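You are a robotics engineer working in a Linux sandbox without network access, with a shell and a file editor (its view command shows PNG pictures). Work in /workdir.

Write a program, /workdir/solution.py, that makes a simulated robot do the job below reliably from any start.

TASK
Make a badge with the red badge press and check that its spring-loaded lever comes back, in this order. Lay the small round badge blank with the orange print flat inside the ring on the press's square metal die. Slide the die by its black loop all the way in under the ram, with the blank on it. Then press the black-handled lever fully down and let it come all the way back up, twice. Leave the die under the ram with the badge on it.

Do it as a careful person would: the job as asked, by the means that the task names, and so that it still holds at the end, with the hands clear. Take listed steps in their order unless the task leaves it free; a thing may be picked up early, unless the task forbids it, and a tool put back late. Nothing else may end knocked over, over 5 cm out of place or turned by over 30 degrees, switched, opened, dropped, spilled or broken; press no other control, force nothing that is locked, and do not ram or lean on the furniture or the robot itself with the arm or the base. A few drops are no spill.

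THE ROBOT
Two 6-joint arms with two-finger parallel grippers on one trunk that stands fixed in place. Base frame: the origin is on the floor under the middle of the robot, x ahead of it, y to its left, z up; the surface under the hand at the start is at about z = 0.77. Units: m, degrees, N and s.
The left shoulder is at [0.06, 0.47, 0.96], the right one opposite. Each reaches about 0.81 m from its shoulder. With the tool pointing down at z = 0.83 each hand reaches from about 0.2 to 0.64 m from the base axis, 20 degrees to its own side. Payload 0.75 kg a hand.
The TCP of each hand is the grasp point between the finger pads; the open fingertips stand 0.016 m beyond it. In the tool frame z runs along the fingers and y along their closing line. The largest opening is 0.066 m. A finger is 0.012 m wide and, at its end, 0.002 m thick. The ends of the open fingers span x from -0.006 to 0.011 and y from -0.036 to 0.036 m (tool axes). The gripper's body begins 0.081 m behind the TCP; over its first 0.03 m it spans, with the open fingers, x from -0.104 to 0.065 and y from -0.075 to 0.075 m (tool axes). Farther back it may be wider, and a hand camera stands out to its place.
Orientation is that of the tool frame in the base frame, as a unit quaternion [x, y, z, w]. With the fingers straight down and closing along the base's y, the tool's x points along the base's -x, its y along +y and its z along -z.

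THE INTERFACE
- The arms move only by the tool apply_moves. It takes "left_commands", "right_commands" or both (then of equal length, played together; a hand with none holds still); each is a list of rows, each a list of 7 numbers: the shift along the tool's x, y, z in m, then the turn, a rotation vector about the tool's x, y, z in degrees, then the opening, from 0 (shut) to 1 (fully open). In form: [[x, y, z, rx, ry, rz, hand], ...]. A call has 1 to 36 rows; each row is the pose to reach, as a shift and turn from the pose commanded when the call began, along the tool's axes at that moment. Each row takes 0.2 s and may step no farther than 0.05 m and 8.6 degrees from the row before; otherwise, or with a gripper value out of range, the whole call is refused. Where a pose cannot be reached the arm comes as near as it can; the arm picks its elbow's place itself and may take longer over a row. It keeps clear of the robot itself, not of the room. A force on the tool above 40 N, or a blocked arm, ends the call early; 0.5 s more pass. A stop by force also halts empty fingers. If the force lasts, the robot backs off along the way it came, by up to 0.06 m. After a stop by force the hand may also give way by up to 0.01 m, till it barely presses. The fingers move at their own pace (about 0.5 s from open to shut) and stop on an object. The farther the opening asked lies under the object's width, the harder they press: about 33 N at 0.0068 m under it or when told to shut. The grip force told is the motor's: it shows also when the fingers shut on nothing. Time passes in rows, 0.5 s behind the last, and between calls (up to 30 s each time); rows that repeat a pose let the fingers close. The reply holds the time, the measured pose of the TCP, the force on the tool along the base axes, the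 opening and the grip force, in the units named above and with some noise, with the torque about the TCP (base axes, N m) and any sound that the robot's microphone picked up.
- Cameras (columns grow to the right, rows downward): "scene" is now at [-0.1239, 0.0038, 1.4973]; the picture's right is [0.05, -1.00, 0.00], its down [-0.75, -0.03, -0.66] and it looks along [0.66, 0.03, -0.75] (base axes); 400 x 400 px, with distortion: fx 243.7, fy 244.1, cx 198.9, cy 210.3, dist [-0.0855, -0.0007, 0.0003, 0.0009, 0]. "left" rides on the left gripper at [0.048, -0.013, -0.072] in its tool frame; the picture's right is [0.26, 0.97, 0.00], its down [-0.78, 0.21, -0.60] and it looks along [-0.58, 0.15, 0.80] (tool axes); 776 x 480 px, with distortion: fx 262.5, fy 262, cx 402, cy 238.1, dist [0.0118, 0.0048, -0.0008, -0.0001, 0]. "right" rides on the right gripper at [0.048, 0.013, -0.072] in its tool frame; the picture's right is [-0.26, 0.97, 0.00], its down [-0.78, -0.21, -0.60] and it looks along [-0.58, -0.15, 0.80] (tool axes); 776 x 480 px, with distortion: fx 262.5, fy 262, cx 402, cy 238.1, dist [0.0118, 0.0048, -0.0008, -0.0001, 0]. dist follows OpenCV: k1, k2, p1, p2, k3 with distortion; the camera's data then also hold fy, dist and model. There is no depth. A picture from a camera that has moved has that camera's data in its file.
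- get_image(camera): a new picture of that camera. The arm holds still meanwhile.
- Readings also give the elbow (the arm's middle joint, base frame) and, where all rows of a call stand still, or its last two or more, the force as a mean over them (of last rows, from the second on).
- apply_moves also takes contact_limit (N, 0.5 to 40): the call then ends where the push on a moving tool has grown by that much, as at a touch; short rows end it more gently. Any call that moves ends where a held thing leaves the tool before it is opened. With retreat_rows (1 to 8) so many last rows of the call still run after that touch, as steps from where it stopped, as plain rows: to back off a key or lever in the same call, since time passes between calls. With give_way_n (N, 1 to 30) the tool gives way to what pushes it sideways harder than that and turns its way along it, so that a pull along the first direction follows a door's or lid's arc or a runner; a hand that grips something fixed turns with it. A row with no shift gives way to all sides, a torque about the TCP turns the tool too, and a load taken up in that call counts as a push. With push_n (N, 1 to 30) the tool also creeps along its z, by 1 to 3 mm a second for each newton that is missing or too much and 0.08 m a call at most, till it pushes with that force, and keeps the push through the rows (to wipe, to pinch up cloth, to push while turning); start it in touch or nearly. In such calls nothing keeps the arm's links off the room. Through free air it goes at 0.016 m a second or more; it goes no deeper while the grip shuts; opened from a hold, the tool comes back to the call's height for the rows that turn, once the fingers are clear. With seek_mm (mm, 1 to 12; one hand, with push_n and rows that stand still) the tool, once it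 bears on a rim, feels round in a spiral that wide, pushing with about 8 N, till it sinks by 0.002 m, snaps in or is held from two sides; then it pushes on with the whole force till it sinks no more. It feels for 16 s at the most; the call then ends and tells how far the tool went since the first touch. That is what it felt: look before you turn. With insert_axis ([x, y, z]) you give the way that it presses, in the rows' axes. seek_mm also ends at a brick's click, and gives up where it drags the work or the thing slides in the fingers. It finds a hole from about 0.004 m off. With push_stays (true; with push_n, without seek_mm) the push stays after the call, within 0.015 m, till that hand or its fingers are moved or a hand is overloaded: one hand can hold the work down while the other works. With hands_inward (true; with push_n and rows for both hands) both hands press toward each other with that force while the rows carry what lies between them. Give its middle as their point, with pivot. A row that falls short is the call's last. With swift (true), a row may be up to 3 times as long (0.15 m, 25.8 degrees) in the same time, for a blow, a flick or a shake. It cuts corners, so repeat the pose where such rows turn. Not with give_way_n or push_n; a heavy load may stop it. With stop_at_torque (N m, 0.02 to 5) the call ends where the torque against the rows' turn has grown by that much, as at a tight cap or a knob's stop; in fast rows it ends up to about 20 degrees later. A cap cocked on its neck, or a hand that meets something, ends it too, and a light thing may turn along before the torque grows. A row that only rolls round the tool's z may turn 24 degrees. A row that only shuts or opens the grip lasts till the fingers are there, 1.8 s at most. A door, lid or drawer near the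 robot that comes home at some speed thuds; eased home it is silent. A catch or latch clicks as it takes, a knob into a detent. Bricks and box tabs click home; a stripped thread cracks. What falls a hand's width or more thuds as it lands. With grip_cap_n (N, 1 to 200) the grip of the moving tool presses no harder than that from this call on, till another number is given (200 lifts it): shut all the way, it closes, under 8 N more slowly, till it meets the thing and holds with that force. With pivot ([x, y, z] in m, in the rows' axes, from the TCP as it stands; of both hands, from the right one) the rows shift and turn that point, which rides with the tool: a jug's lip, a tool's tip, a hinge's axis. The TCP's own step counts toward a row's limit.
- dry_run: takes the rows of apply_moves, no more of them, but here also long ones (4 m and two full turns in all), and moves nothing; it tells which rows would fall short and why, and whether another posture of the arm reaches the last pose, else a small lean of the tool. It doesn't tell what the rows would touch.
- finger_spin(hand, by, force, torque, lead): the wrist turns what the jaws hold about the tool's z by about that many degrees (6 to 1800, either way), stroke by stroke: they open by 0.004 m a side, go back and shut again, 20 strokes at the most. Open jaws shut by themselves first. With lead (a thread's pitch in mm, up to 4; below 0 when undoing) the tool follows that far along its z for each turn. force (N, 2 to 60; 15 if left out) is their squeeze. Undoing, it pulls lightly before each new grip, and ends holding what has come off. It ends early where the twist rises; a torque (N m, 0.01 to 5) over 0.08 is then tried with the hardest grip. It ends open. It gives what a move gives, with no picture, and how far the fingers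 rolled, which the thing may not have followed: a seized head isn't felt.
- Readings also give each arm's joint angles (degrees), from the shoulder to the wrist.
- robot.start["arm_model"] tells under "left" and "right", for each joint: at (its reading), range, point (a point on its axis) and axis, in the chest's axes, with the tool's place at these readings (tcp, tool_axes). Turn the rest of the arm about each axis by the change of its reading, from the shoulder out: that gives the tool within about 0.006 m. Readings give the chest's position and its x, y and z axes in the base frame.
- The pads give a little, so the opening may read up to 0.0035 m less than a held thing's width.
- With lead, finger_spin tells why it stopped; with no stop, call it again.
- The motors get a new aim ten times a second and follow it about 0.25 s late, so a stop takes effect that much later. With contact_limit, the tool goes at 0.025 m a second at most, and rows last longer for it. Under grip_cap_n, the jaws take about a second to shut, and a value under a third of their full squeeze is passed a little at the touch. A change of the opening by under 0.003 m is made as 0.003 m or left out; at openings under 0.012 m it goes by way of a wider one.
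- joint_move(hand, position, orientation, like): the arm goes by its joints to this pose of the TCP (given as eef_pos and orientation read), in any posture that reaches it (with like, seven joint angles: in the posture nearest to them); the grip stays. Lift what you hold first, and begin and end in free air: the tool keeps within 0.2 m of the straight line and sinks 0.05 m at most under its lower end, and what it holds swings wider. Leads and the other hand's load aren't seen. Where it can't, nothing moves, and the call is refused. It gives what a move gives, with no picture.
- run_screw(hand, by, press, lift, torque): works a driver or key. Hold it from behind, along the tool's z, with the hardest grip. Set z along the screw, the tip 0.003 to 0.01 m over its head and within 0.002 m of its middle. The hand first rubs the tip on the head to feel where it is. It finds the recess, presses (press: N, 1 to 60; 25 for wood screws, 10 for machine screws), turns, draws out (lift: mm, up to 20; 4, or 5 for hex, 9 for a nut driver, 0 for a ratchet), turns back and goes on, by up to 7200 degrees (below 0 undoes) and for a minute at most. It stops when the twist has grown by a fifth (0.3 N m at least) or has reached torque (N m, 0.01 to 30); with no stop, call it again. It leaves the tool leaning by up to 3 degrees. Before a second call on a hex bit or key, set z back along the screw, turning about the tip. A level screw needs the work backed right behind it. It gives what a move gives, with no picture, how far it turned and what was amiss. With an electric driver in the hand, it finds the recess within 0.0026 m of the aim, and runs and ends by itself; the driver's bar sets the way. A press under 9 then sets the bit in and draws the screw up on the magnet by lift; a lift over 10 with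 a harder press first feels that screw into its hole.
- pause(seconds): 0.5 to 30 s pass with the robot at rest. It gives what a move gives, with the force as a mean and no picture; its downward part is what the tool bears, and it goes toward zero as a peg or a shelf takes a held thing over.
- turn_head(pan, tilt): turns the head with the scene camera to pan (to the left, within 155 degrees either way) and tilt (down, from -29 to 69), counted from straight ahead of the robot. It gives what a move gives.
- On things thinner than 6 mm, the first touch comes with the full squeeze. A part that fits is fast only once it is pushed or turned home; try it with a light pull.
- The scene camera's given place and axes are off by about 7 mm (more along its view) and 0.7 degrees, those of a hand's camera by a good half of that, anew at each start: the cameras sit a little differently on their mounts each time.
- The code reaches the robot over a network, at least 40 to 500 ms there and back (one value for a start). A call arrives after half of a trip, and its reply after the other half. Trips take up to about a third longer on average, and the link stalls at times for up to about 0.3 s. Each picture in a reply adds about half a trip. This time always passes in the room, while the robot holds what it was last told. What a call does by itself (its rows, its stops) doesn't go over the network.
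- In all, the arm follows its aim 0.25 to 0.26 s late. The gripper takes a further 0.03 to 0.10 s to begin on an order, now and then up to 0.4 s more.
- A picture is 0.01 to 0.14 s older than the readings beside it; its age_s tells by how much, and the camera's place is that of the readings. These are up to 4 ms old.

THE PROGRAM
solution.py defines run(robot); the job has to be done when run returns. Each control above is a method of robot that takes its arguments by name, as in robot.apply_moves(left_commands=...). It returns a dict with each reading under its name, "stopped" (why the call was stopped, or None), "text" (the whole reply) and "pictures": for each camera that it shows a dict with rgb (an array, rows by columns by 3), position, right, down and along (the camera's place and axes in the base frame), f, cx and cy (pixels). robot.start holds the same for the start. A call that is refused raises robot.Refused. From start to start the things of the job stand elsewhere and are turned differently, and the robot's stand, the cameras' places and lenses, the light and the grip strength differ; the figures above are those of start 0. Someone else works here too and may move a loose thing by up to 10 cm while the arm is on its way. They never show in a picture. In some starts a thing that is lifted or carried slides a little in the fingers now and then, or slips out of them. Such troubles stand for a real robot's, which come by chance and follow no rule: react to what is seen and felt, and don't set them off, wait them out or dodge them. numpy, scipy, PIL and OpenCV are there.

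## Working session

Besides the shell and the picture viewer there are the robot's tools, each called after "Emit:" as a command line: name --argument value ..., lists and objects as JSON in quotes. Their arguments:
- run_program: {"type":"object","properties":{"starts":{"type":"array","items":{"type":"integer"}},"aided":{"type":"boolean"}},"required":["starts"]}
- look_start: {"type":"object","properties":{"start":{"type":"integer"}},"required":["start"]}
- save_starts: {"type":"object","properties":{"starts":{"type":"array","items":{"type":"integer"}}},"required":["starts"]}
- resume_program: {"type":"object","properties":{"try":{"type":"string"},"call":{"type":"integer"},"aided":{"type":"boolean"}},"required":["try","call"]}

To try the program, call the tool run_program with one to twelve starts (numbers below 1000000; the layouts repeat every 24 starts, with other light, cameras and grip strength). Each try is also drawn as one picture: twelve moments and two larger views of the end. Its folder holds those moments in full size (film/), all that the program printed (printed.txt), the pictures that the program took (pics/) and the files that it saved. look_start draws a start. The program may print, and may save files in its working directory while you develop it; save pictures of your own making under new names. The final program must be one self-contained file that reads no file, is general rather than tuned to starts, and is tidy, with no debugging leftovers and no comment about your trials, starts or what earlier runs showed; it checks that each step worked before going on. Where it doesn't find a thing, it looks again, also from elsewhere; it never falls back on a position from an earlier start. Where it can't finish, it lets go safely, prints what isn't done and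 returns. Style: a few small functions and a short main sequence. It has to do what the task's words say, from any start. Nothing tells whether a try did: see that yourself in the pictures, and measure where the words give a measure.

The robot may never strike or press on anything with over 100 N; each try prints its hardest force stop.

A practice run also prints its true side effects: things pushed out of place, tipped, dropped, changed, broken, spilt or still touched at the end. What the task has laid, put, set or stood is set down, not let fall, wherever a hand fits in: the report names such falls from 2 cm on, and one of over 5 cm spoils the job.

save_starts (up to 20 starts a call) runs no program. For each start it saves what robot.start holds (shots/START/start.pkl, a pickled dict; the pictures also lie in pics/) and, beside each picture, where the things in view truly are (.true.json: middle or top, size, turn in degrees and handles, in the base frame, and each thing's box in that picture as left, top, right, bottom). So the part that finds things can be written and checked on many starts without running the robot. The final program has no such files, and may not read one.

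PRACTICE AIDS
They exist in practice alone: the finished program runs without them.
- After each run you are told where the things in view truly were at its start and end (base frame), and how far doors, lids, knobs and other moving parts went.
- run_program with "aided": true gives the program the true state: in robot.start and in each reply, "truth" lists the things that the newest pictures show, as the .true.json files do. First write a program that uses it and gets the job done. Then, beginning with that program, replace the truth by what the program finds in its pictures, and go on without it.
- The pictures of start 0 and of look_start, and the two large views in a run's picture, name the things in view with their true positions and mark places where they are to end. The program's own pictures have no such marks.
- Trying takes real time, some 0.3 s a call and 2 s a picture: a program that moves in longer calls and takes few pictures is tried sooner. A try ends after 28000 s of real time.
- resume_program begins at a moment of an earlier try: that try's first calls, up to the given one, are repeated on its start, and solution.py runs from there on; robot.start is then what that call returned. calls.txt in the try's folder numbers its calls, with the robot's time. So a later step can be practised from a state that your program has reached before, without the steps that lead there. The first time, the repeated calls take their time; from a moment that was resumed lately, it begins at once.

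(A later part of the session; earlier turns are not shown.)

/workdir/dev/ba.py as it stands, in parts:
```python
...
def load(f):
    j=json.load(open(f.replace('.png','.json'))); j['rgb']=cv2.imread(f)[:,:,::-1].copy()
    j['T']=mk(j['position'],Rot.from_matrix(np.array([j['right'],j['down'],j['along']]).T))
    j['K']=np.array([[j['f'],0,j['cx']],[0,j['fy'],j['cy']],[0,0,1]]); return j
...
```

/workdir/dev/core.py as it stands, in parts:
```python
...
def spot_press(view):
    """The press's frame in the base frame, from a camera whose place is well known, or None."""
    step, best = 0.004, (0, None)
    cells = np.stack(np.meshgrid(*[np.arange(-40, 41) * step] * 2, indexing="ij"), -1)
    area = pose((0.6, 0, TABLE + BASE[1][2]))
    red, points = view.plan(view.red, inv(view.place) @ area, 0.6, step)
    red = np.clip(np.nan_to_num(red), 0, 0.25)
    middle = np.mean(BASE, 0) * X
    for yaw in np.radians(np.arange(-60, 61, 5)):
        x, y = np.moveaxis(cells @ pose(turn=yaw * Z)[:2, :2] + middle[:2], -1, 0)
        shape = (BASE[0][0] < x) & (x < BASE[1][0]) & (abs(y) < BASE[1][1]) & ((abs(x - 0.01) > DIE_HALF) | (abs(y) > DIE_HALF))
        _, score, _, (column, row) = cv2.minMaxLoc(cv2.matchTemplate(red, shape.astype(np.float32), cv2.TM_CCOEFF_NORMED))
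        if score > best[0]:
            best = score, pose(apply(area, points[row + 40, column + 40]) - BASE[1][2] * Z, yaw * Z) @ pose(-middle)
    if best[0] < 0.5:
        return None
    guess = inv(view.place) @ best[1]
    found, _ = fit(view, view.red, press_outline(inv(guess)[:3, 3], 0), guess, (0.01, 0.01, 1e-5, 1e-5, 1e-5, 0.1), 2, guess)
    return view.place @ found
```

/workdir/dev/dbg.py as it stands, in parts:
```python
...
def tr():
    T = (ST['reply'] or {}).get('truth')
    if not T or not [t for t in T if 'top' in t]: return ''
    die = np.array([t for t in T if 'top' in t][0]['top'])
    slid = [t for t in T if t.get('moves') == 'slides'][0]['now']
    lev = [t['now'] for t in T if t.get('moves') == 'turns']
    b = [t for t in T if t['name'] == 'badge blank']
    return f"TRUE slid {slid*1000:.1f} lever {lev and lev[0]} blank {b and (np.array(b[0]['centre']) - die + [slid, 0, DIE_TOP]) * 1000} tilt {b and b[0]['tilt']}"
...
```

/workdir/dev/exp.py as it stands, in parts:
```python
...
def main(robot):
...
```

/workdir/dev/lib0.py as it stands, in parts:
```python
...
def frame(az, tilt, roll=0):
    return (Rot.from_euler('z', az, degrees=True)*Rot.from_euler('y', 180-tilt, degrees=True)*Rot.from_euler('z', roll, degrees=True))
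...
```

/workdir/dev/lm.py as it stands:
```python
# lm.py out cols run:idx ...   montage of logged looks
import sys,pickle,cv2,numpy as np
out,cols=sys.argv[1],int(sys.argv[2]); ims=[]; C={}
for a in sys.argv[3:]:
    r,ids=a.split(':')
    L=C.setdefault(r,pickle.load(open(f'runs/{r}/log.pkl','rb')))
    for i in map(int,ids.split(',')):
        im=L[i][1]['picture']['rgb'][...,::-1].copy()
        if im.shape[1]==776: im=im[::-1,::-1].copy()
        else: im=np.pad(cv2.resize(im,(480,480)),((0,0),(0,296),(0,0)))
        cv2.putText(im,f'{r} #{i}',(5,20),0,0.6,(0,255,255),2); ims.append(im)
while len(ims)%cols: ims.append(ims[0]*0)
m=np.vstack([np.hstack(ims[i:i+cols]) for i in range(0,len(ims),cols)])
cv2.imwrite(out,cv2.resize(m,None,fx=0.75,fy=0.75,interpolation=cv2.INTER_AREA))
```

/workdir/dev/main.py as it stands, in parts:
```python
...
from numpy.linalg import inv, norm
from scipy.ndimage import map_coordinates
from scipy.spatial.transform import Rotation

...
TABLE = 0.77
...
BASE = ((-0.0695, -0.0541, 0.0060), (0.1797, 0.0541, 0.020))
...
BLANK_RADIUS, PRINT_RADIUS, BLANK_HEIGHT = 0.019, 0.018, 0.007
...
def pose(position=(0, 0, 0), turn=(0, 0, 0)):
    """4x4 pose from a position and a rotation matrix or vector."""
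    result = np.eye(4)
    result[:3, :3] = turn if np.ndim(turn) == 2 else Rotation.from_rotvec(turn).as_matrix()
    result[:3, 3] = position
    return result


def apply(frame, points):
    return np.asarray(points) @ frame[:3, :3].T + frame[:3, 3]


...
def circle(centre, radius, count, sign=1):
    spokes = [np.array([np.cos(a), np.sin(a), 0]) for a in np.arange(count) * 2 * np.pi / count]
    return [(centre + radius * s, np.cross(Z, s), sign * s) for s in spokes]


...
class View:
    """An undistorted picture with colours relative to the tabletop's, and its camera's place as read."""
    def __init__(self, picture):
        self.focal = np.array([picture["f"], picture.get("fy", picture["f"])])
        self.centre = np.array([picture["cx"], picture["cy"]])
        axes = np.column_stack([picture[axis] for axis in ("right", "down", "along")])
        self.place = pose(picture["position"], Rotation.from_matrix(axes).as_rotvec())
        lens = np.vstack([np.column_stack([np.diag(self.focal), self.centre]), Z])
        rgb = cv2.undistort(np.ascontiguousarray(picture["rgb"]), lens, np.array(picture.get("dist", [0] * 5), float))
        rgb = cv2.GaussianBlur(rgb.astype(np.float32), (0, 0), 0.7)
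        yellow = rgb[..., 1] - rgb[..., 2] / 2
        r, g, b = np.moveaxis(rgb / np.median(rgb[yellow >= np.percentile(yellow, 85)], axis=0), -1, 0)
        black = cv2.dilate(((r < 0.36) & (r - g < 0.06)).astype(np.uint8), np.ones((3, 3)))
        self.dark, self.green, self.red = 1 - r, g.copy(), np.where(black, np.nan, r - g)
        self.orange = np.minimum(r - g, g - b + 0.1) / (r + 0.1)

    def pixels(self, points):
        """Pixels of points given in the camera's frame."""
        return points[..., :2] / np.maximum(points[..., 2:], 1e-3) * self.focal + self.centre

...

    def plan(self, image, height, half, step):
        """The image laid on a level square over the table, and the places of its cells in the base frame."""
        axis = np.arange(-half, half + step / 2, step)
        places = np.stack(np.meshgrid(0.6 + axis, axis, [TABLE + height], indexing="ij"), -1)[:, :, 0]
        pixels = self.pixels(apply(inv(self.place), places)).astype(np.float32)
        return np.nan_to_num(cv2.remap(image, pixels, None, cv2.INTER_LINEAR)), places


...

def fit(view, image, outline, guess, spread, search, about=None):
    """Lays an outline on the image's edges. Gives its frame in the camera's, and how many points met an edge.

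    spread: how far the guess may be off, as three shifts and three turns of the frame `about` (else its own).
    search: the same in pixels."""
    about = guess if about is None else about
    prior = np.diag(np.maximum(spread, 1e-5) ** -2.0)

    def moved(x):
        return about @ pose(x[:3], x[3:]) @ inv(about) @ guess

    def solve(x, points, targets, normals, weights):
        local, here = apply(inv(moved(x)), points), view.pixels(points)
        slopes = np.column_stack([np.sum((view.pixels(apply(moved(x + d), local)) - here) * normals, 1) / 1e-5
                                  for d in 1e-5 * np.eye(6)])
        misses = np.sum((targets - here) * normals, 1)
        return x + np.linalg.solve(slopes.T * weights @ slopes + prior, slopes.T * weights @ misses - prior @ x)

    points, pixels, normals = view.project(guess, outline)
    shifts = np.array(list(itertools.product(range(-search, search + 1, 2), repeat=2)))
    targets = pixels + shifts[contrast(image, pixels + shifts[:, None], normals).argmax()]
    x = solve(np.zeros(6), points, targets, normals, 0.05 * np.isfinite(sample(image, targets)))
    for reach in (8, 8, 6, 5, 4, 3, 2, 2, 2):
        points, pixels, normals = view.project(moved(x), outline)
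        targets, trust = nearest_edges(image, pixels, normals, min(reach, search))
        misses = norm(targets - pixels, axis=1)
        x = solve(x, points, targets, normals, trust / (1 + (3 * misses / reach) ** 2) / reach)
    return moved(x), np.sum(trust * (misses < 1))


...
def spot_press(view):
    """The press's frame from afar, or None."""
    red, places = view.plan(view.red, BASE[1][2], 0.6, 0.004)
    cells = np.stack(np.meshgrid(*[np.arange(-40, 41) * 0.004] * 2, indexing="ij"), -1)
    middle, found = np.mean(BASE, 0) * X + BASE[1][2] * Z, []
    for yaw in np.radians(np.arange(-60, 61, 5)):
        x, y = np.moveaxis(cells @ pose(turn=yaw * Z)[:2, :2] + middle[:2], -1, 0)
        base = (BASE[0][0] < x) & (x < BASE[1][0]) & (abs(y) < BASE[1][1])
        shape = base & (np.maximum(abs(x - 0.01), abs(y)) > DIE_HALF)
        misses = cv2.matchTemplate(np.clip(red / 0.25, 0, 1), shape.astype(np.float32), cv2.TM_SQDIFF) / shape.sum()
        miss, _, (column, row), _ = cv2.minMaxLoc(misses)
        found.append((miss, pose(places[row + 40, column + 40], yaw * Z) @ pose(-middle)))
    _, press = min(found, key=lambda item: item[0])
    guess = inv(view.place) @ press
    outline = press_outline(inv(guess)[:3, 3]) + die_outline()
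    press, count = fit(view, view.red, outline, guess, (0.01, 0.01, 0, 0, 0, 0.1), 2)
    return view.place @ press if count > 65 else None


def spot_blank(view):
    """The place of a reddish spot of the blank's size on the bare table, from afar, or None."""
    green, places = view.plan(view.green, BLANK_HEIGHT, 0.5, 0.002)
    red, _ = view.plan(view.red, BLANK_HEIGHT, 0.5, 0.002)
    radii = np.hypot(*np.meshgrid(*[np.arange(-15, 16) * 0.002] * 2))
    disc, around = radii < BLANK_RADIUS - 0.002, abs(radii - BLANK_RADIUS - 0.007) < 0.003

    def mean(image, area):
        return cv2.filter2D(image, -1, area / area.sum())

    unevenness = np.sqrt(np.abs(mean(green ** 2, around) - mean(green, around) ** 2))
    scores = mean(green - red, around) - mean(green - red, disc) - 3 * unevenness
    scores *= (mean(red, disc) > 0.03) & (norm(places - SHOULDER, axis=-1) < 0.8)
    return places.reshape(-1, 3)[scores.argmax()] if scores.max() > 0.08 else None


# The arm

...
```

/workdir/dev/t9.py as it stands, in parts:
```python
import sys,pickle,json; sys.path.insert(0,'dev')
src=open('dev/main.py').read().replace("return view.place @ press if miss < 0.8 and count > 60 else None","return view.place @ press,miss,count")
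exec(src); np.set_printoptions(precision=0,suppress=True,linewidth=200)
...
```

```bash
cd /workdir && head -100 runs/008_start8/printed.txt | cut -c1-200; head -30 runs/008_start16/printed.txt | cut -c1-200
```

```text
   t 0 tips [ 299.   185.9 1148.9] gap 65.9 F [ 0. -0. -0.] TRUE slid 0.0 lever -0.0 blank [ 31. 136.   4.] tilt 0 
 look #0 scene
  spot_press [188] (array([491.1,  -9.6, 770. ]), array([-0. , -0. , -0.3]))
   t 2 tips [-59.3 168.6 232.4] gap 65.9 F [ 16. -12.   3.] TRUE slid 0.0 lever -0.0 blank [ 31. 136.   4.] tilt 0 
   t 4 tips [-59.2 170.4 250.7] gap 65.9 F [15. -9.  4.] TRUE slid 0.0 lever -0.0 blank [ 31. 136.   4.] tilt 0 
 look #1 left
  calibrate [57, 57, 56] [ 46.4 -14.  -97.6]
  sight [95] True jump [20.1 -3.9  1.6] tips [-39.1 166.6 252.3] turn [-0.1 -1.4 -1.1]
== find_blank
   t 5 tips [-60.  170.1 252. ] gap 65.9 F [ 15. -10.   1.] TRUE slid 0.0 lever -0.0 blank [ 31. 136.   4.] tilt 0 
 look #2 left
  spot_blank [] None
 look #3 scene
  spot_blank [] [ 30.3 137.7   7. ]
   t 11 tips [ 29.4 138.7  76.1] gap 65.9 F [-15.   9.   3.] TRUE slid 0.0 lever -0.0 blank [ 31. 136.   4.] tilt 0 
 look #4 left
  see_blank [26, 26, 23] [ 31.  140.5   1.4]
== pick_up
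   t 13 tips [ 31.9 138.6  77. ] gap 55.9 F [-3.  3.  3.] TRUE slid 0.0 lever -0.0 blank [ 31. 136.   4.] tilt 0 
 look #5 left
  see_blank [31, 29, 28] [ 31.3 140.5   2.3]
   t 16 tips [ 32.6 139.5  18.3] gap 55.9 F [ 1. -0.  4.] TRUE slid 0.0 lever -0.0 blank [ 31. 136.   4.] tilt 0 
   t 17 tips [ 30.4 140.8  16.3] gap 55.9 F [-2.  1.  3.] TRUE slid 0.0 lever -0.0 blank [ 31. 136.   4.] tilt 0 
 look #6 left
  see_blank [33, 31, 28] [ 31.1 141.1   5.4]
   t 19 tips [ 29.6 141.7  15.4] gap 55.9 F [ 5. -4. -8.] TRUE slid 0.0 lever -0.0 blank [ 31. 136.   4.] tilt 0 
   t 20 tips [ 30.5 142.2  16. ] gap 55.9 F [11. -6. -9.] TRUE slid 0.0 lever -0.0 blank [ 31. 136.   4.] tilt 0 
   t 21 tips [ 31.4 142.1  18.5] gap 55.9 F [11. -6. -8.] TRUE slid 0.0 lever -0.0 blank [ 31. 136.   4.] tilt 0 
   t 22 tips [ 29.7 141.2  17.9] gap 55.9 F [ 12.  -7. -10.] TRUE slid 0.0 lever -0.0 blank [ 31. 136.   4.] tilt 0 
   t 22 tips [ 30.  140.9  19.8] gap 55.9 F [ 15. -10.  -8.] TRUE slid 0.0 lever -0.0 blank [ 31. 136.   4.] tilt 0 
   t 24 tips [ 30.7 142.2   5.5] gap 56.2 F [-2.  1.  9.] TRUE slid 0.0 lever -0.0 blank [ 31. 136.   4.] tilt 0 
   t 25 tips [ 30.9 142.2   5.5] gap 56.2 F [-17.  14.  12.] TRUE slid 0.0 lever -0.0 blank [ 31. 136.   4.] tilt 0 
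   t 26 tips [ 31.9 140.8   5.4] gap 55.9 F [-19.  13.  12.] TRUE slid 0.0 lever -0.0 blank [ 31. 136.   4.] tilt 0 
   t 27 tips [ 32.3 140.8   5.1] gap 56.2 F [-1.  4. 12.] TRUE slid 0.0 lever -0.0 blank [ 31. 136.   4.] tilt 0 
   t 28 tips [ 32.  140.8   5.1] gap 55.9 F [-6.  5. 11.] TRUE slid 0.0 lever -0.0 blank [ 31. 136.   4.] tilt 0 
   t 29 tips [ 32.  140.7   5.1] gap 55.9 F [ 1. -0. 11.] TRUE slid 0.0 lever -0.0 blank [ 31. 136.   4.] tilt 0 
   t 31 tips [ 25.2 133.7   5.4] gap 36.6 F [-5. -1. 12.] TRUE slid 0.0 lever -0.0 blank [ 23. 130.   4.] tilt 0 
== set_in_ring
   t 34 tips [ 27.7 137.6  63.2] gap 36.3 F [ -2.   1. -10.] TRUE slid 0.0 lever -0.0 blank [ 26. 133.  61.] tilt 1 
   t 39 tips [-2.7  2.3 54.4] gap 36.6 F [-8.  8.  4.] TRUE slid 0.0 lever -0.0 blank [-4. -2. 52.] tilt 0 
 look #7 left
  sight [61] True jump [ 0.6 -7.3  1.8] tips [-2.1 -5.  56.2] turn [ 0.9 -1.3 -1.6]
  see_die [61, 30] [0.4 0.  0.3]
  see_blank [26, 26] [-3.5 -2.6 57. ]
  ring_offset [61, 30, 26, 26] [-4.  -2.6 11.7]
   t 41 tips [ 1.6 -2.  54.3] gap 36.6 F [ 17. -17.  -7.] TRUE slid 0.0 lever -0.0 blank [-1.  1. 50.] tilt 1 
   t 42 tips [ 1.9 -1.6 54.8] gap 36.6 F [ 13. -15.  -8.] TRUE slid 0.0 lever -0.0 blank [ 0.  1. 51.] tilt 1 
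   t 43 tips [ 2.5 -2.2 56.8] gap 36.6 F [ 17. -17.  -7.] TRUE slid 0.0 lever -0.0 blank [ 0.  1. 53.] tilt 2 
 look #8 left
  sight [67] True jump [-0.6  0.7 -0.4] tips [ 1.9 -1.5 56.4] turn [ 0.5 -1.1 -1.6]
  see_die [67, 33] [0.3 0.1 0.2]
  see_blank [27, 26] [ 0.7  0.8 57.5]
  ring_offset [67, 33, 27, 26] [ 0.4  0.7 12.3]
   t 45 tips [ 2.8 -3.3 45.4] gap 36.6 F [-14.  16.   7.] TRUE slid 0.0 lever -0.0 blank [ 1. -1. 42.] tilt 0 
 look #9 left
  sight [58] True jump [ 0.8 -0.8  0.2] tips [ 3.6 -4.  45.6] turn [ 1.  -1.3 -1.5]
  see_die [58, 32] [0.5 0.1 0.5]
  see_blank [27, 28] [ 2.3 -1.6 46.6]
  ring_offset [58, 32, 27, 28] [ 1.9 -1.7  1.1]
   t 46 tips [ 1.4 -2.3 56.6] gap 36.6 F [ 16. -16.  -7.] TRUE slid 0.0 lever -0.0 blank [-1.  1. 53.] tilt 0 
 look #10 left
  sight [67] True jump [-0.4  0.9 -0.3] tips [ 1.  -1.4 56.3] turn [ 0.6 -1.1 -1.5]
  see_die [67, 31] [0.2 0.1 0.2]
  see_blank [30, 30] [-0.4  0.9 57.2]
  ring_offset [67, 31, 30, 30] [-0.6  0.8 12. ]
   t 48 tips [ 0.3 -0.  45.2] gap 36.6 F [-6.  8.  9.] TRUE slid 0.1 lever -0.0 blank [-1.9  2.  42. ] tilt 0 
 look #11 left
  sight [60] True jump [ 0.2 -0.4  0.2] tips [ 0.5 -0.4 45.5] turn [ 0.9 -1.3 -1.6]
  see_die [60, 33] [0.5 0.1 0.5]
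  see_blank [29, 29] [-0.8  1.9 46.7]
  ring_offset [60, 33, 29, 29] [-1.2  1.9  1.2]
   t 50 tips [ 0.8 -4.2 58.7] gap 36.6 F [ -2.   2. -10.] TRUE slid 0.0 lever -0.0 blank [-2.  0. 55.] tilt 1 
   t 51 tips [ 1.3 -2.7 54.7] gap 36.6 F [-9.  8.  4.] TRUE slid 0.0 lever -0.0 blank [-1.  1. 51.] tilt 2 
   t 52 tips [ 1.  -2.3 55.1] gap 36.6 F [ 16. -15.  -7.] TRUE slid 0.0 lever -0.0 blank [-2.  2. 52.] tilt 2 
   t 53 tips [ 0.5 -1.5 55.3] gap 36.6 F [ 18. -16.  -6.] TRUE slid 0.0 lever -0.0 blank [-2.  2. 52.] tilt 1 
   t 54 tips [ 0.2 -3.8 54.3] gap 36.6 F [-16.  15.   3.] TRUE slid 0.0 lever -0.0 blank [-2.  0. 51.] tilt 2 
   t 56 tips [ 2.5 -4.  58.3] gap 36.6 F [ -2.   2. -10.] TRUE slid 0.0 lever -0.0 blank [ 0.  0. 55.] tilt 1 
 look #12 left
  sight [65] True jump [-0.2  0.3  0.6] tips [ 2.4 -3.8 58.9] turn [ 0.4 -1.2 -1.5]
  see_die [65, 32] [0.2 0.2 0.2]
  see_blank [27, 27] [ 0.6 -0.2 60.6]
  ring_offset [65, 32, 27, 27] [ 0.4 -0.4 15.3]
   t 58 tips [ 1.2 -2.3 46.8] gap 36.6 F [-4.  7.  8.] TRUE slid 0.0 lever -0.0 blank [-1.  1. 43.] tilt 2 
 look #13 left
  sight [59] True jump [ 0.  -0.4 -0.3] tips [ 1.2 -2.8 46.5] turn [ 0.9 -1.3 -1.6]
  see_die [59, 32] [0.4 0.1 0.5]
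  see_blank [33, 33] [-0.6  0.7 48. ]
  ring_offset [59, 32, 33, 33] [-1.   0.7  2.5]
   t 64 tips [ 2.2 -2.3 46.1] gap 39.2 F [-4.  3. -1.] TRUE slid 0.4 lever -0.0 blank [-0.6  1.  42. ] tilt 0 
   t 66 tips [ 2.2 -5.3 82.2] gap 50.0 F [ -1.   2. -10.] TRUE slid 0.8 lever -0.0 blank [-1.2  1.  41. ] tilt 0 
== lies_in_ring
   t 67 tips [ 0.4  0.9 80.7] gap 50.0 F [ 18. -19.  -5.] TRUE slid 0.8 lever -0.0 blank [-1.2  1.  41. ] tilt 0 
 look #14 left
  sight [79] True jump [-0.7  1.  -0.3] tips [-0.3  1.9 80.4] turn [ 0.6 -1.1 -1.5]
  see_die [79, 32] [ 0.9 -0.   0. ]
  see_blank [33, 33] [-0.2  0.4 44.6]
  ring_offset [79, 32, 33, 33] [-1.1  0.4 -0.4]
== slide_die
   t 69 tips [ 0.3  4.9 80.3] gap 25.9 F [ 9. -8. -5.] TRUE slid 0.8 lever -0.0 blank [-1.2  1.  41. ] tilt 0 
   t 76 tips [-85.4  -3.3  86.8] gap 25.9 F [ 13. -13.  -7.] TRUE slid 0.8 lever -0.0 blank [-1.2  1.  41. ] tilt 0 
   t 0 tips [ 303.2  179.  1149.1] gap 66.0 F [ 0.  0. -1.] TRUE slid 0.0 lever -0.0 blank [108.  92.   4.] tilt 0 
 look #0 scene
  spot_press [178] (array([462.7,   2.3, 770. ]), array([0. , 0. , 0.2]))
   t 2 tips [-59.8 168.2 234.3] gap 66.0 F [ 14. -10.   3.] TRUE slid 0.0 lever -0.0 blank [108.  92.   4.] tilt 0 
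   t 3 tips [-60.1 170.7 252.3] gap 66.0 F [10. -9.  2.] TRUE slid 0.0 lever -0.0 blank [108.  92.   4.] tilt 0 
 look #1 left
  calibrate [54, 54, 54] [ 53.5 -11.2 -93.6]
  sight [95] True jump [-4.9  7.5 10.9] tips [-64.9 178.2 263.2] turn [-2.6 -0.6  2.2]
== find_blank
   t 4 tips [-61.5 172.2 250.2] gap 66.0 F [-11.  10.  -6.] TRUE slid 0.0 lever -0.0 blank [108.  92.   4.] tilt 0 
 look #2 left
  spot_blank [] None
 look #3 scene
  spot_blank [] [101.6  89.3   7. ]
   t 11 tips [100.3  90.4  74.3] gap 66.0 F [-19.  12.   1.] TRUE slid 0.0 lever -0.0 blank [108.  92.   4.] tilt 0 
 look #4 left
  see_blank [17, 18, 21] [112.1  99.6  10.3]
== pick_up
   t 12 tips [101.   91.   74.6] gap 56.1 F [-16.  11.   2.] TRUE slid 0.0 lever -0.0 blank [108.  92.   4.] tilt 0 
   t 14 tips [111.7  99.2  78.9] gap 56.1 F [-21.  12.   1.] TRUE slid 0.0 lever -0.0 blank [108.  92.   4.] tilt 0 
 look #5 left
  see_blank [23, 21, 21] [111.8  99.6   5.4]
   t 16 tips [114.1 100.5  19.9] gap 56.1 F [ 4. -3.  4.] TRUE slid 0.0 lever -0.0 blank [182.  83.   4.] tilt 0 
   t 16 tips [110.6 101.1  15. ] gap 56.1 F [ 18. -11.  -5.] TRUE slid 0.0 lever -0.0 blank [182.  83.   4.] tilt 0 
   t 17 tips [110.4  99.9  16.7] gap 56.1 F [ 4. -3. -6.] TRUE slid 0.0 lever -0.0 blank [182.  83.   4.] tilt 0 
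   t 18 tips [111.1  99.   16.9] gap 56.1 F [ 18. -11.  -6.] TRUE slid 0.0 lever -0.0 blank [182.  83.   4.] tilt 0 
   t 19 tips [111.7  99.   17.6] gap 56.1 F [ 15. -10.  -8.] TRUE slid 0.0 lever -0.0 blank [182.  83.   4.] tilt 0 
   t 20 tips [112.   99.2  17.9] gap 56.1 F [12. -8. -9.] TRUE slid 0.0 lever -0.0 blank [182.  83.   4.] tilt 0 
 look #6 left
  see_blank [6, 4, 21] [189.6  90.8   6.8]
```

```bash
cd /workdir && python3 dev/lm.py dev/o.png 3 008_start2:1,2,10 008_start22:1,7,13 008_start16:2,4,6; grep -n "gap 1[0-9]\.\|gap 9\." runs/008_start8/printed.txt | cut -c1-150; python3 - <<'E'
import pickle,numpy as np
for r in ('008_start2','008_start7'):
    L=pickle.load(open(f'runs/{r}/log.pkl','rb'))
    print(r,[(i,[t['top'][:2] for t in e['truth'] if 'top' in t]) for i,(k,e) in enumerate(L) if i>len(L)-15])
s=pickle.load(open('shots/2/start.pkl','rb')); m=s['arm_model']['left']
print(np.array(m['point']).round(4)); print(m['range'], m['tcp'])
E
```

```text
109:   t 83 tips [-62.6  -3.9  25.5] gap 17.4 F [-12.  10.   8.] TRUE slid -0.0 lever -0.0 blank [-1.  1. 42.] tilt 0 
126:   t 102 tips [-59.7  -3.5  29.1] gap 10.0 F [-4.  4.  6.] TRUE slid 0.7 lever -0.0 blank [-1.3  1.  42. ] tilt 0 
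127:   t 110 tips [35.5 -3.3 27.8] gap 10.4 F [-27.  20.  11.] TRUE slid 95.0 lever -0.0 blank [93.  1. 42.] tilt 0 
008_start2 [(31, [[0.47, 0.0]]), (32, [[0.47, 0.0]]), (33, [[0.47, 0.0]]), (34, [[0.47, 0.0]]), (35, [[0.47, 0.0]]), (36, [[0.47, 0.0]]), (37, [[0.47, -0.001]]), (38, [[0.47, -0.001]]), (39, [[0.47, -0.001]]), (40, [[0.47, -0.001]]), (41, [[0.471, -0.001]]), (42, [[0.471, -0.001]]), (43, [[0.471, -0.002]]), (44, [[0.471, -0.002]])]
008_start7 [(6, [[0.52, -0.05]]), (7, [[0.52, -0.05]]), (8, [[0.52, -0.05]]), (9, [[0.523, -0.05]]), (10, [[0.523, -0.05]]), (11, [[0.523, -0.05]]), (12, [[0.52, -0.05]]), (13, [[0.52, -0.05]]), (14, [[0.52, -0.05]]), (15, [[0.52, -0.05]]), (16, [[0.521, -0.05]]), (17, [[0.521, -0.05]]), (18, [[0.521, -0.051]]), (19, [[0.521, -0.051]])]
[[ 0.06    0.47   -0.048 ]
 [ 0.06    0.47    0.    ]
 [ 0.06    0.47    0.    ]
 [ 0.1272  0.3553  0.2755]
 [ 0.2183  0.1995  0.3616]
 [ 0.2639  0.1217  0.4047]
 [ 0.2633  0.1228  0.3   ]]
[[-175.0, 175.0], [-104.0, 70.0], [0.0, 0.0], [2.0, 178.0], [-175.0, 175.0], [-105.0, 126.0], [-175.0, 175.0]] [0.2628, 0.1238, 0.205]
```

View /workdir/dev/o.png

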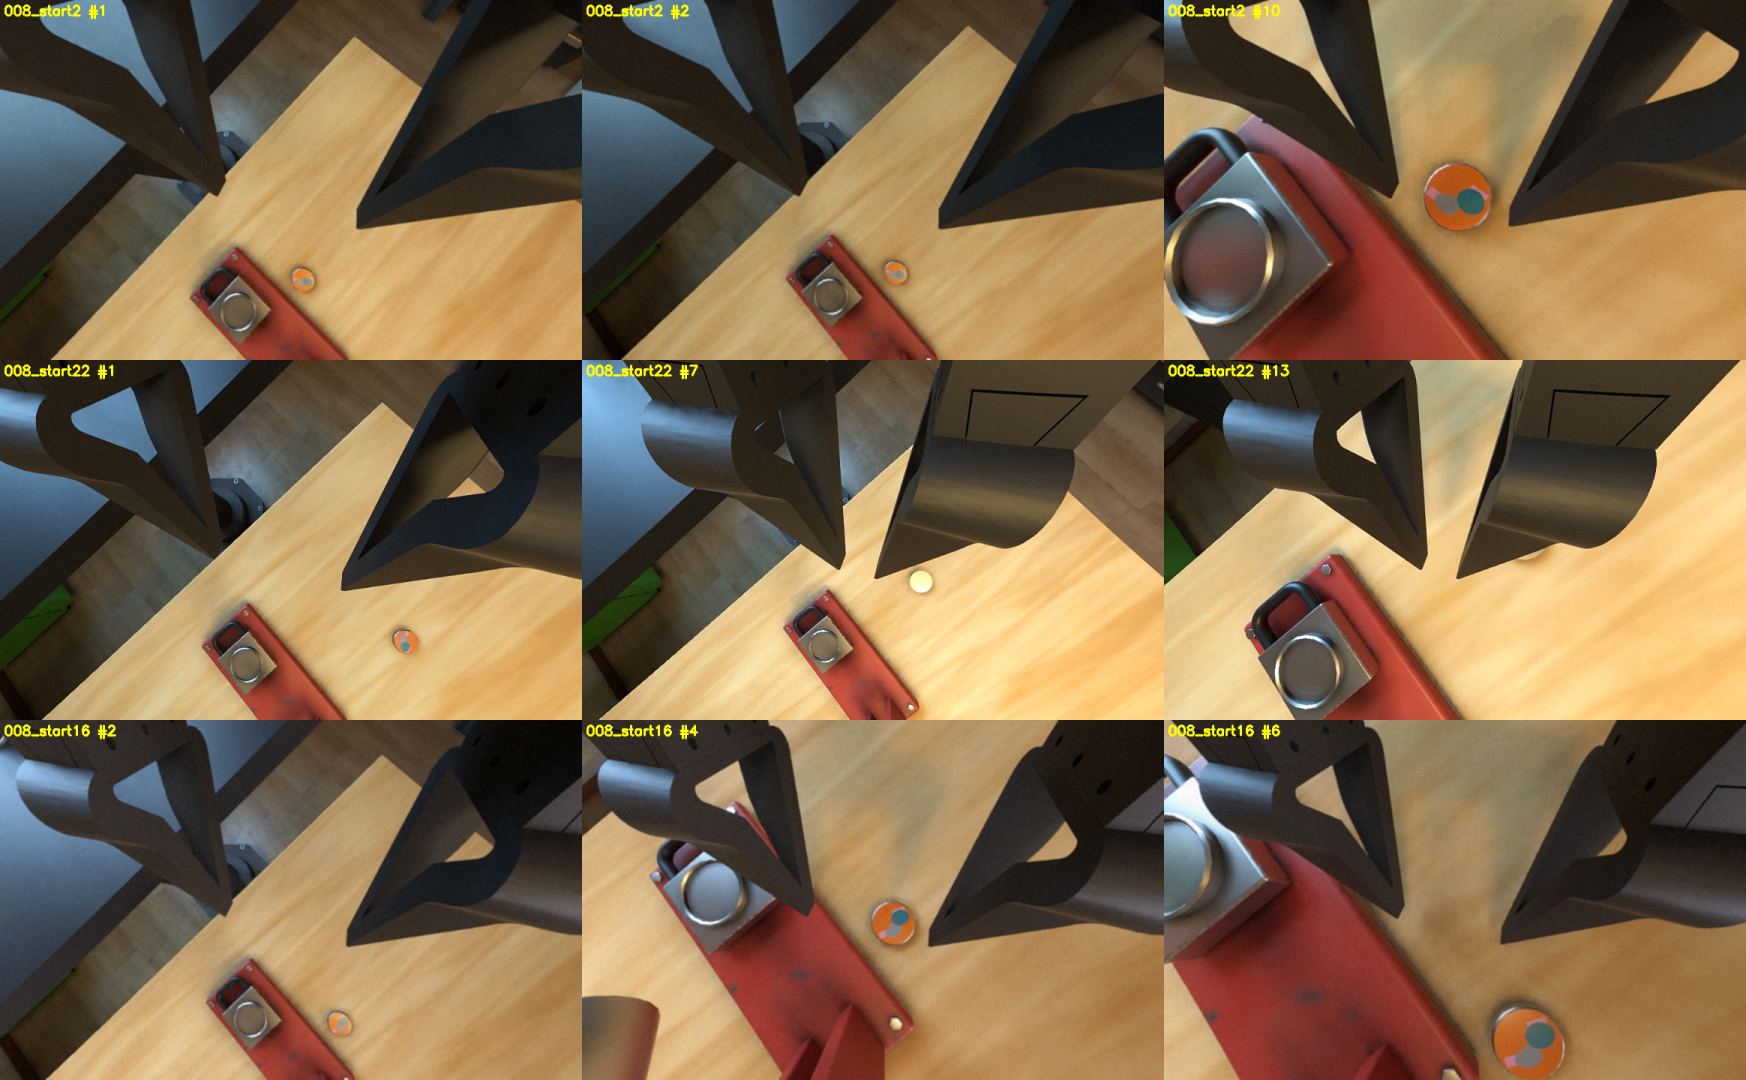

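```bash
cd /workdir && cat > dev/t12.py <<'E'
import sys,pickle,cv2,numpy as np
sys.path.insert(0,'dev')
from main import *
tiles=[]
for a in sys.argv[1:]:
    r,ids=a.split(':'); L=pickle.load(open(f'runs/{r}/log.pkl','rb'))
    lo,hi=map(int,ids.split('-'))
    for i in range(lo,min(hi+1,len(L))):
        e=L[i][1]; T=e['truth']; b=[t for t in T if t['name']=='badge blank']
        if not b or e['press'] is None: continue
        p=e['picture']; v=View(p); K=np.array([[p['f'],0,p['cx']],[0,p['fy'],p['cy']],[0,0,1]])
        im=cv2.undistort(p['rgb'],K,np.array(p['dist']))[...,::-1]
        c=np.array(b[0]['centre']); cam=v.place
        if e['camera']=='left' and e['mount'] is not None:
            d=[t for t in T if t.get('moves')=='slides'][0]; o=np.array(d['centre'])+[0.006-d['now'],0,0]; o[2]=TABLE
            c=apply(e['press'],c-o); cam=e['tips']@e['mount']
        ax=np.linspace(-0.05,0.05,140); P=np.stack(np.meshgrid(c[0]+ax,c[1]+ax,[c[2]+0.003],indexing='ij'),-1)[:,:,0]
        t=cv2.remap(im,v.pixels(apply(inv(cam),P)).astype(np.float32),None,cv2.INTER_LINEAR)
        cv2.putText(t,f"{i}{e['camera'][0]}",(2,12),0,0.45,(0,255,0),1); tiles.append(t)
while len(tiles)%10: tiles.append(tiles[0]*0)
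cv2.imwrite('dev/o.png',np.vstack([np.hstack(tiles[i:i+10]) for i in range(0,len(tiles),10)]))
E
python3 dev/t12.py 008_start22:3-26 008_start2:2-10 008_start16:2-6
```

```text
(no output)
```

View /workdir/dev/o.png

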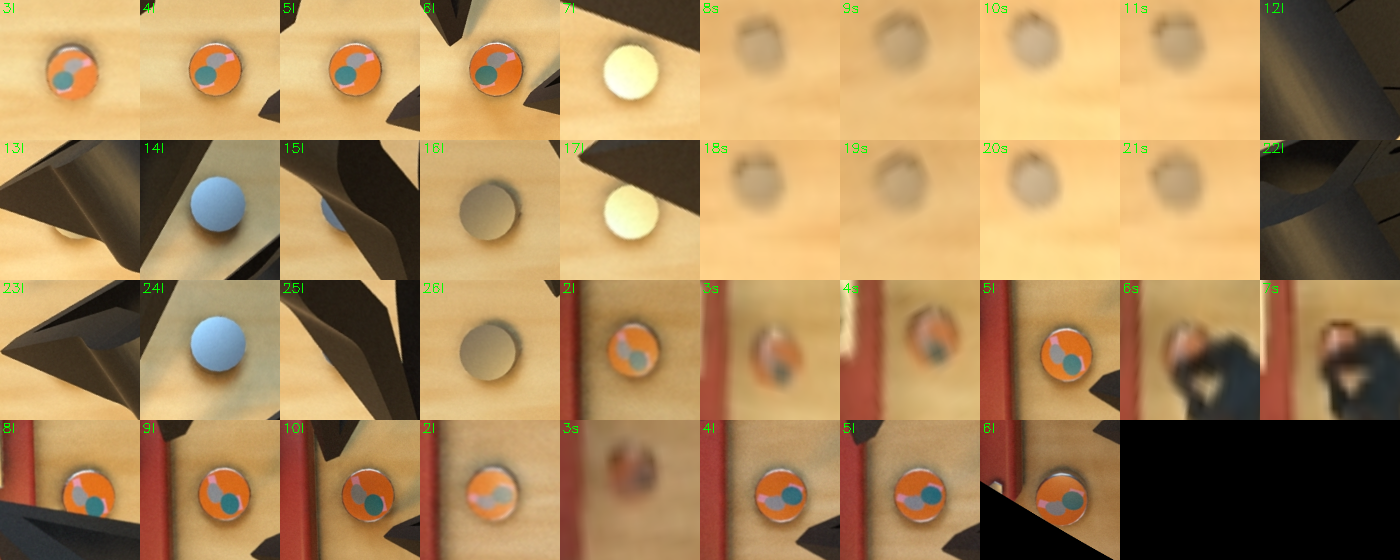

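```bash
cd /workdir && python3 - <<'E'
s=open('dev/main.py').read()
def rep(a,b):
    global s
    assert s.count(a)==1,(a,s.count(a)); s=s.replace(a,b)
def repf(name,new,nxt):
    global s
    i=s.index(name); j=s.index(nxt,i); s=s[:i]+new+s[j:]
rep("from scipy.ndimage import map_coordinates\n","")
rep('''        r, g, b = np.moveaxis(rgb / np.median(rgb[yellow >= np.percentile(yellow, 85)], axis=0), -1, 0)
''','''        self.colour = rgb / np.median(rgb[yellow >= np.percentile(yellow, 85)], axis=0)
        r, g, b = np.moveaxis(self.colour, -1, 0)
''')
rep("self.dark, self.green, self.red = 1 - r, g.copy(), np.where(black, np.nan, r - g)","self.dark, self.red = 1 - r, np.where(black, np.nan, r - g)")
repf("    def plan(self, image, height, half, step):",'''    def plan(self, image, frame, low, high, step):
        """The image laid on a rectangle in a frame's x-y plane, and the places of its cells in that frame."""
        places = np.stack(np.meshgrid(*(np.arange(a, b, step) for a, b in zip(low, high)), [0], indexing="ij"), -1)[:, :, 0]
        return sample(image, self.pixels(apply(frame, places))), places


def sample(image, pixels):
    rows = pixels.reshape(-1, pixels.shape[-2], 2).astype(np.float32)
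    values = cv2.remap(image, rows, None, cv2.INTER_LINEAR, borderValue=(np.nan,) * 3)
    return values.reshape(pixels.shape[:-1] + image.shape[2:])


def fall(image, inner, outer):
    """How much the image falls from some pixels to others; for a colour image, how much it changes."""
    change = np.nan_to_num(sample(image, inner) - sample(image, outer))
    return change if image.ndim == 2 else norm(change, axis=-1)


def contrast(image, pixels, normals):
    """How clearly the image falls across an outline: each point counts from -1 to 1."""
    return np.sum(np.clip(fall(image, pixels - 3 * normals, pixels + 3 * normals) / 0.2, -1, 1), axis=-1)


def nearest_edges(image, pixels, normals, reach):
    """The steepest fall of the image along each normal, and how much to trust it."""
    steps = np.arange(-reach - 0.5, reach + 0.6, 0.5)
    falls = fall(image, *(pixels[:, None] + (steps[:, None] + d) * normals[:, None] for d in (-0.5, 0.5)))
    peak = falls.max(1)
    share = np.clip(falls - peak[:, None] / 2, 0, None) * (np.abs(steps - steps[falls.argmax(1), None]) < 2.5)
    return pixels + (share @ steps / (share.sum(1) + 1e-9))[:, None] * normals, np.clip((peak - 0.02) / 0.04, 0, 1)


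''',"def fit(")
rep("0.05 * np.isfinite(sample(image, targets)))","0.05 * np.isfinite(sample(view.dark if image.ndim == 3 else image, targets)))")
rep('''    red, places = view.plan(view.red, BASE[1][2], 0.6, 0.004)
''','''    level = pose((TABLE + BASE[1][2]) * Z)
    red, places = view.plan(view.red, inv(view.place) @ level, (0, -0.6), (1.2, 0.6), 0.004)
    red = np.clip(np.nan_to_num(red) / 0.25, 0, 1)
''')
rep("cv2.matchTemplate(np.clip(red / 0.25, 0, 1), shape","cv2.matchTemplate(red, shape")
rep("found.append((miss, pose(places[row + 40, column + 40], yaw * Z) @ pose(-middle)))","found.append((miss, level @ pose(places[row + 40, column + 40], yaw * Z) @ pose(-middle)))")
repf("def spot_blank(view):",'''def spot_rim(view, press, height):
    """The likeliest place at one height for the blank's round rim, whichever face is up, and how much of it shows.

    Both the press's frame and the place are in the camera's frame."""
    step, level = 0.0015, press @ pose(height * Z)
    colour, places = view.plan(view.colour, level, (-0.15, -0.06), (0.3, 0.42), step)
    slopes = np.stack(np.gradient(np.log(colour + 0.1), axis=(0, 1)), -1)
    shares = np.zeros(places.shape[:2])
    for point, along, outward in circle(np.zeros(3), BLANK_RADIUS, 24):
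        edge = norm(slopes @ outward[:2], axis=-1) - 2 * norm(slopes @ along[:2], axis=-1)
        shares += np.roll(np.clip(np.nan_to_num(edge) / 0.03, 0, 1), -np.rint(point[:2] / step).astype(int), (0, 1)) / 24
    return shares.max(), apply(level, places.reshape(-1, 3)[shares.argmax()])


''',"# The arm")
open('dev/main.py','w').write(s)
E
cat > dev/t13.py <<'E'
import sys,pickle,cv2,numpy as np,time
sys.path.insert(0,'dev')
from main import *
np.set_printoptions(precision=0,suppress=True,linewidth=200)
for a in sys.argv[1:]:
    r,ids=a.split(':'); L=pickle.load(open(f'runs/{r}/log.pkl','rb'))
    lo,hi=map(int,ids.split('-'))
    for i in range(lo,min(hi+1,len(L))):
        e=L[i][1]; T=e['truth']; b=[t for t in T if t['name']=='badge blank']
        if e['press'] is None: continue
        v=View(e['picture']); cam=v.place if e['camera']!='left' or e['mount'] is None else e['tips']@e['mount']
        d=[t for t in T if t.get('moves')=='slides'][0]; o=np.array(d['centre'])+[0.006-d['now'],0,0]; o[2]=TABLE
        c=np.array(b[0]['centre'])-o if b else np.zeros(3)
        t=time.time(); S=inv(cam)@e['press']
        R=[spot_rim(v,S,h) for h in (0,0.007,0.015,0.027,0.045)]
        print(r,i,e['camera'][0],int(cam[2,3]*1000-770),c*1000,' '.join(f"{s:.2f}{'*' if norm((apply(inv(S),p)-c)[:2])<0.03 else ' '}" for s,p in R),f'{time.time()-t:.1f}s')
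E
python3 dev/t13.py 008_start22:3-26 008_start2:2-10 008_start16:2-6 008_start16:27-29 008_start8:2-6
```

```text
008_start22 3 l 351 [146. 209.   4.] 0.96* 0.96* 0.93* 0.95* 0.95* 1.1s
008_start22 4 l 175 [146. 209.   4.] 0.90* 0.96* 0.94* 0.97* 0.81* 1.0s
008_start22 5 l 182 [146. 209.   4.] 0.89* 0.95* 0.94* 0.94* 0.84* 1.0s
008_start22 6 l 125 [146. 209.   4.] 0.91* 0.88* 0.92* 0.75* 0.58  1.1s
008_start22 7 l 368 [ 26. 192.   3.] 1.00* 1.00* 1.00* 1.00* 0.92* 1.1s
008_start22 8 s 735 [ 26. 192.   3.] 0.90  0.88  0.89  0.90  0.87  1.0s
008_start22 9 s 725 [ 26. 192.   3.] 0.91  0.92  0.93  0.96  0.97  1.0s
008_start22 10 s 725 [ 26. 192.   3.] 0.93  0.94  0.94  0.94  0.96  1.1s
008_start22 11 s 725 [ 26. 192.   3.] 0.87  0.86  0.87  0.86  0.86  1.0s
008_start22 12 l 220 [ 26. 192.   3.] 0.67  0.67  0.59  0.63  0.68  1.0s
008_start22 13 l 183 [ 26. 192.   3.] 0.64  0.63  0.61  0.65  0.70  1.0s
008_start22 14 l 181 [ 26. 192.   3.] 0.90* 1.00* 1.00* 0.96* 0.94* 1.0s
008_start22 15 l 178 [ 26. 192.   3.] 0.60  0.70  0.58  0.64  0.57  1.1s
008_start22 16 l 179 [ 26. 192.   3.] 0.62* 0.80* 0.93* 0.98* 1.00* 1.1s
008_start22 17 l 357 [ 26. 192.   3.] 1.00* 1.00* 1.00* 0.99* 0.90* 1.0s
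008_start22 18 s 725 [ 26. 192.   3.] 0.86  0.84  0.86  0.84  0.85  1.0s
008_start22 19 s 725 [ 26. 192.   3.] 0.92  0.91  0.93  0.90  0.90  1.0s
008_start22 20 s 725 [ 26. 192.   3.] 0.88  0.89  0.92  0.91  0.95  1.0s
008_start22 21 s 725 [ 26. 192.   3.] 0.83  0.83  0.84  0.84  0.86  1.0s
008_start22 22 l 211 [ 26. 192.   3.] 0.74  0.68  0.65  0.64  0.71  1.0s
008_start22 23 l 174 [ 26. 192.   3.] 0.63  0.61  0.59  0.61  0.73  1.0s
008_start22 24 l 175 [ 26. 192.   3.] 0.92* 1.00* 1.00* 0.95* 0.88* 1.0s
008_start22 25 l 171 [ 26. 192.   3.] 0.64  0.61  0.58  0.57  0.55  1.0s
008_start22 26 l 175 [ 26. 192.   3.] 0.61* 0.83* 0.98* 0.92* 0.99* 1.0s
008_start2 2 l 346 [48. 92.  4.] 0.87* 0.87* 0.93* 0.95* 0.94* 1.0s
008_start2 3 s 732 [48. 92.  4.] 0.91  0.91  0.90  0.91  0.92  1.0s
008_start2 4 s 722 [48. 92.  4.] 0.89  0.90  0.93  0.97  0.99  1.1s
008_start2 5 l 169 [48. 92.  4.] 0.94* 0.98* 0.94* 0.95* 0.81* 1.1s
008_start2 6 s 722 [48. 92.  4.] 0.91  0.90  0.94  0.94  0.95  1.0s
008_start2 7 s 722 [48. 92.  4.] 0.98  0.98  0.98  0.99  0.97  1.1s
008_start2 8 l 197 [48. 92.  4.] 0.81* 0.87* 0.87* 0.85* 0.73* 1.0s
008_start2 9 l 171 [48. 92.  4.] 0.91* 0.96* 0.96* 0.95* 0.80* 1.1s
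008_start2 10 l 117 [48. 92.  4.] 0.87* 0.91* 0.88* 0.80* 0.73* 1.0s
008_start16 2 l 357 [108.  92.   4.] 0.90* 0.87* 0.89* 0.90* 0.97* 1.0s
008_start16 3 s 730 [108.  92.   4.] 0.78* 0.80* 0.81* 0.80* 0.80  1.0s
008_start16 4 l 181 [108.  92.   4.] 0.92* 0.92* 1.00* 0.98* 0.80  1.0s
008_start16 5 l 186 [108.  92.   4.] 0.89* 0.95* 0.96* 0.98* 0.81* 1.0s
008_start16 6 l 125 [182.  83.   4.] 0.86* 0.86* 0.83* 0.77* 0.64  1.0s
008_start16 27 l 212 [182.  83.   4.] 0.59  0.63  0.58  0.59  0.73  1.0s
008_start16 28 l 177 [182.  83.   4.] 0.58  0.61  0.61  0.62  0.81  1.0s
008_start16 29 l 176 [182.  83.   4.] 0.90* 0.92* 0.94* 0.96* 0.85* 1.0s
008_start8 2 l 358 [ 31. 136.   4.] 0.85* 0.91* 0.88* 0.91* 0.88* 1.0s
008_start8 3 s 745 [ 31. 136.   4.] 0.71  0.70  0.69  0.70  0.70  1.0s
008_start8 4 l 182 [ 31. 136.   4.] 0.86* 0.89* 0.98* 0.96* 0.91* 1.0s
008_start8 5 l 183 [ 31. 136.   4.] 0.92* 0.92* 0.96* 0.96* 0.91* 1.0s
008_start8 6 l 123 [ 31. 136.   4.] 0.84* 0.93* 0.93* 0.98* 0.61* 1.0s
```

```bash
cd /workdir && cat > dev/t13.py <<'E'
import sys,pickle,cv2,numpy as np,time
sys.path.insert(0,'dev')
from main import *
from multiprocessing import Pool
np.set_printoptions(precision=0,suppress=True,linewidth=200)
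def rim(view, press, height, k, thr, dark, sharp):
    step, level = 0.002, press @ pose(height * Z)
    colour, places = view.plan(view.colour, level, (-0.15, -0.06), (0.3, 0.42), step)
    slopes = np.stack(np.gradient(colour, axis=(0, 1)), -1)
    lit = cv2.erode((colour[...,0] > dark).astype(np.uint8), np.ones((3,3)))
    shares = np.zeros(places.shape[:2])
    for point, along, outward in circle(np.zeros(3), BLANK_RADIUS, 24):
        edge = norm(slopes @ outward[:2], axis=-1) - k * norm(slopes @ along[:2], axis=-1)
        e=np.roll(np.clip(np.nan_to_num(edge) / thr, 0, 1), -np.rint(point[:2] / step).astype(int), (0, 1))
        shares += e*np.roll(lit, -np.rint(1.4*point[:2] / step).astype(int), (0, 1)) / 24
    return shares, places
V=[(2,0.03,0.0,0),(2,0.03,0.4,0),(3,0.03,0.4,0),(3,0.015,0.4,0),(4,0.015,0.4,0)]
def job(a):
    r,i,e=a
    T=e['truth']; b=[t for t in T if t['name']=='badge blank']
    v=View(e['picture']); cam=v.place if e['camera']!='left' or e['mount'] is None else e['tips']@e['mount']
    d=[t for t in T if t.get('moves')=='slides'][0]; o=np.array(d['centre'])+[0.006-d['now'],0,0]; o[2]=TABLE
    c=np.array(b[0]['centre'])-o if b else np.zeros(3); S=inv(cam)@e['press']; out=[]
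    for p in V:
        R=[rim(v,S,h,*p) for h in (0.007,0.027)]; sh=np.max([x[0] for x in R],0); near=norm((R[0][1]-c)[...,:2],axis=-1)<0.03
        out.append(f'{sh[near].max():.2f}/{sh[~near].max():.2f}')
    return f"{r[4:]} {i} {e['camera'][0]} {int(cam[2,3]*1000-770)} "+'  '.join(out)
J=[]
for a in sys.argv[1:]:
    r,ids=a.split(':'); L=pickle.load(open(f'runs/{r}/log.pkl','rb'))
    lo,hi=map(int,ids.split('-'))
    J+=[(r,i,L[i][1]) for i in range(lo,min(hi+1,len(L))) if L[i][1]['press'] is not None]
print('\n'.join(Pool(4).map(job,J)))
E
nproc; OMP_NUM_THREADS=1 python3 dev/t13.py 008_start22:3-17 008_start2:2-10 008_start16:2-6 008_start16:27-29 008_start8:2-6
```

```text
2
start22 3 l 351 1.00/0.61  1.00/0.45  0.84/0.36  0.87/0.42  0.72/0.39
start22 4 l 175 0.96/0.49  0.96/0.40  0.84/0.38  0.88/0.38  0.71/0.33
start22 5 l 182 0.95/0.48  0.95/0.46  0.83/0.42  0.88/0.44  0.75/0.37
start22 6 l 125 0.85/0.49  0.81/0.41  0.68/0.33  0.71/0.38  0.56/0.30
start22 7 l 368 1.00/0.59  1.00/0.54  1.00/0.44  1.00/0.47  1.00/0.36
start22 8 s 735 0.77/0.94  0.77/0.94  0.54/0.80  0.76/0.83  0.54/0.74
start22 9 s 725 0.76/0.96  0.76/0.96  0.62/0.94  0.75/0.96  0.61/0.87
start22 10 s 725 0.74/0.99  0.74/0.99  0.52/0.88  0.64/0.96  0.53/0.80
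start22 11 s 725 0.80/0.94  0.80/0.94  0.64/0.76  0.76/0.84  0.65/0.66
start22 12 l 220 0.24/0.60  0.14/0.48  0.12/0.45  0.15/0.50  0.12/0.38
start22 13 l 183 0.48/0.60  0.39/0.42  0.38/0.38  0.38/0.40  0.38/0.33
start22 14 l 181 1.00/0.58  0.75/0.43  0.70/0.36  0.71/0.41  0.60/0.36
start22 15 l 178 0.42/0.56  0.30/0.45  0.25/0.38  0.27/0.40  0.25/0.33
start22 16 l 179 0.99/0.51  0.99/0.47  0.86/0.41  0.88/0.44  0.74/0.35
start22 17 l 357 1.00/0.62  0.75/0.46  0.75/0.38  0.75/0.43  0.75/0.34
start2 2 l 346 0.92/0.59  0.92/0.48  0.78/0.43  0.85/0.44  0.70/0.34
start2 3 s 732 0.66/0.92  0.66/0.92  0.50/0.78  0.55/0.82  0.47/0.69
start2 4 s 722 0.69/1.00  0.69/1.00  0.58/0.87  0.63/0.94  0.52/0.80
start2 5 l 169 0.92/0.63  0.92/0.45  0.87/0.34  0.87/0.40  0.67/0.34
start2 6 s 722 0.52/0.96  0.44/0.96  0.35/0.89  0.38/0.91  0.32/0.82
start2 7 s 722 0.53/0.99  0.49/0.99  0.46/0.92  0.48/0.96  0.46/0.83
start2 8 l 197 0.89/0.57  0.66/0.54  0.62/0.46  0.62/0.46  0.55/0.42
start2 9 l 171 0.95/0.56  0.95/0.44  0.83/0.38  0.85/0.38  0.66/0.34
start2 10 l 117 0.87/0.55  0.83/0.42  0.74/0.38  0.77/0.38  0.69/0.31
start16 2 l 357 0.91/0.53  0.91/0.51  0.76/0.44  0.83/0.50  0.65/0.47
start16 3 s 730 0.85/0.76  0.85/0.76  0.78/0.61  0.82/0.72  0.76/0.55
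start16 4 l 181 0.95/0.71  0.95/0.46  0.85/0.41  0.86/0.44  0.81/0.33
start16 5 l 186 0.98/0.64  0.98/0.53  0.91/0.38  0.92/0.42  0.73/0.37
start16 6 l 125 0.64/0.52  0.63/0.48  0.53/0.37  0.54/0.41  0.52/0.39
start16 27 l 212 0.49/0.59  0.41/0.56  0.36/0.49  0.39/0.52  0.32/0.43
start16 28 l 177 0.00/0.58  0.00/0.44  0.00/0.36  0.00/0.40  0.00/0.33
start16 29 l 176 1.00/0.58  1.00/0.49  0.93/0.39  0.93/0.41  0.74/0.38
start8 2 l 358 0.88/0.60  0.88/0.53  0.79/0.43  0.81/0.50  0.79/0.39
start8 3 s 745 0.67/0.78  0.67/0.78  0.51/0.53  0.59/0.61  0.46/0.46
start8 4 l 182 0.94/0.55  0.94/0.46  0.83/0.40  0.84/0.43  0.77/0.36
start8 5 l 183 0.94/0.55  0.94/0.45  0.87/0.38  0.87/0.44  0.84/0.33
start8 6 l 123 0.92/0.55  0.92/0.41  0.79/0.35  0.79/0.39  0.64/0.29
```

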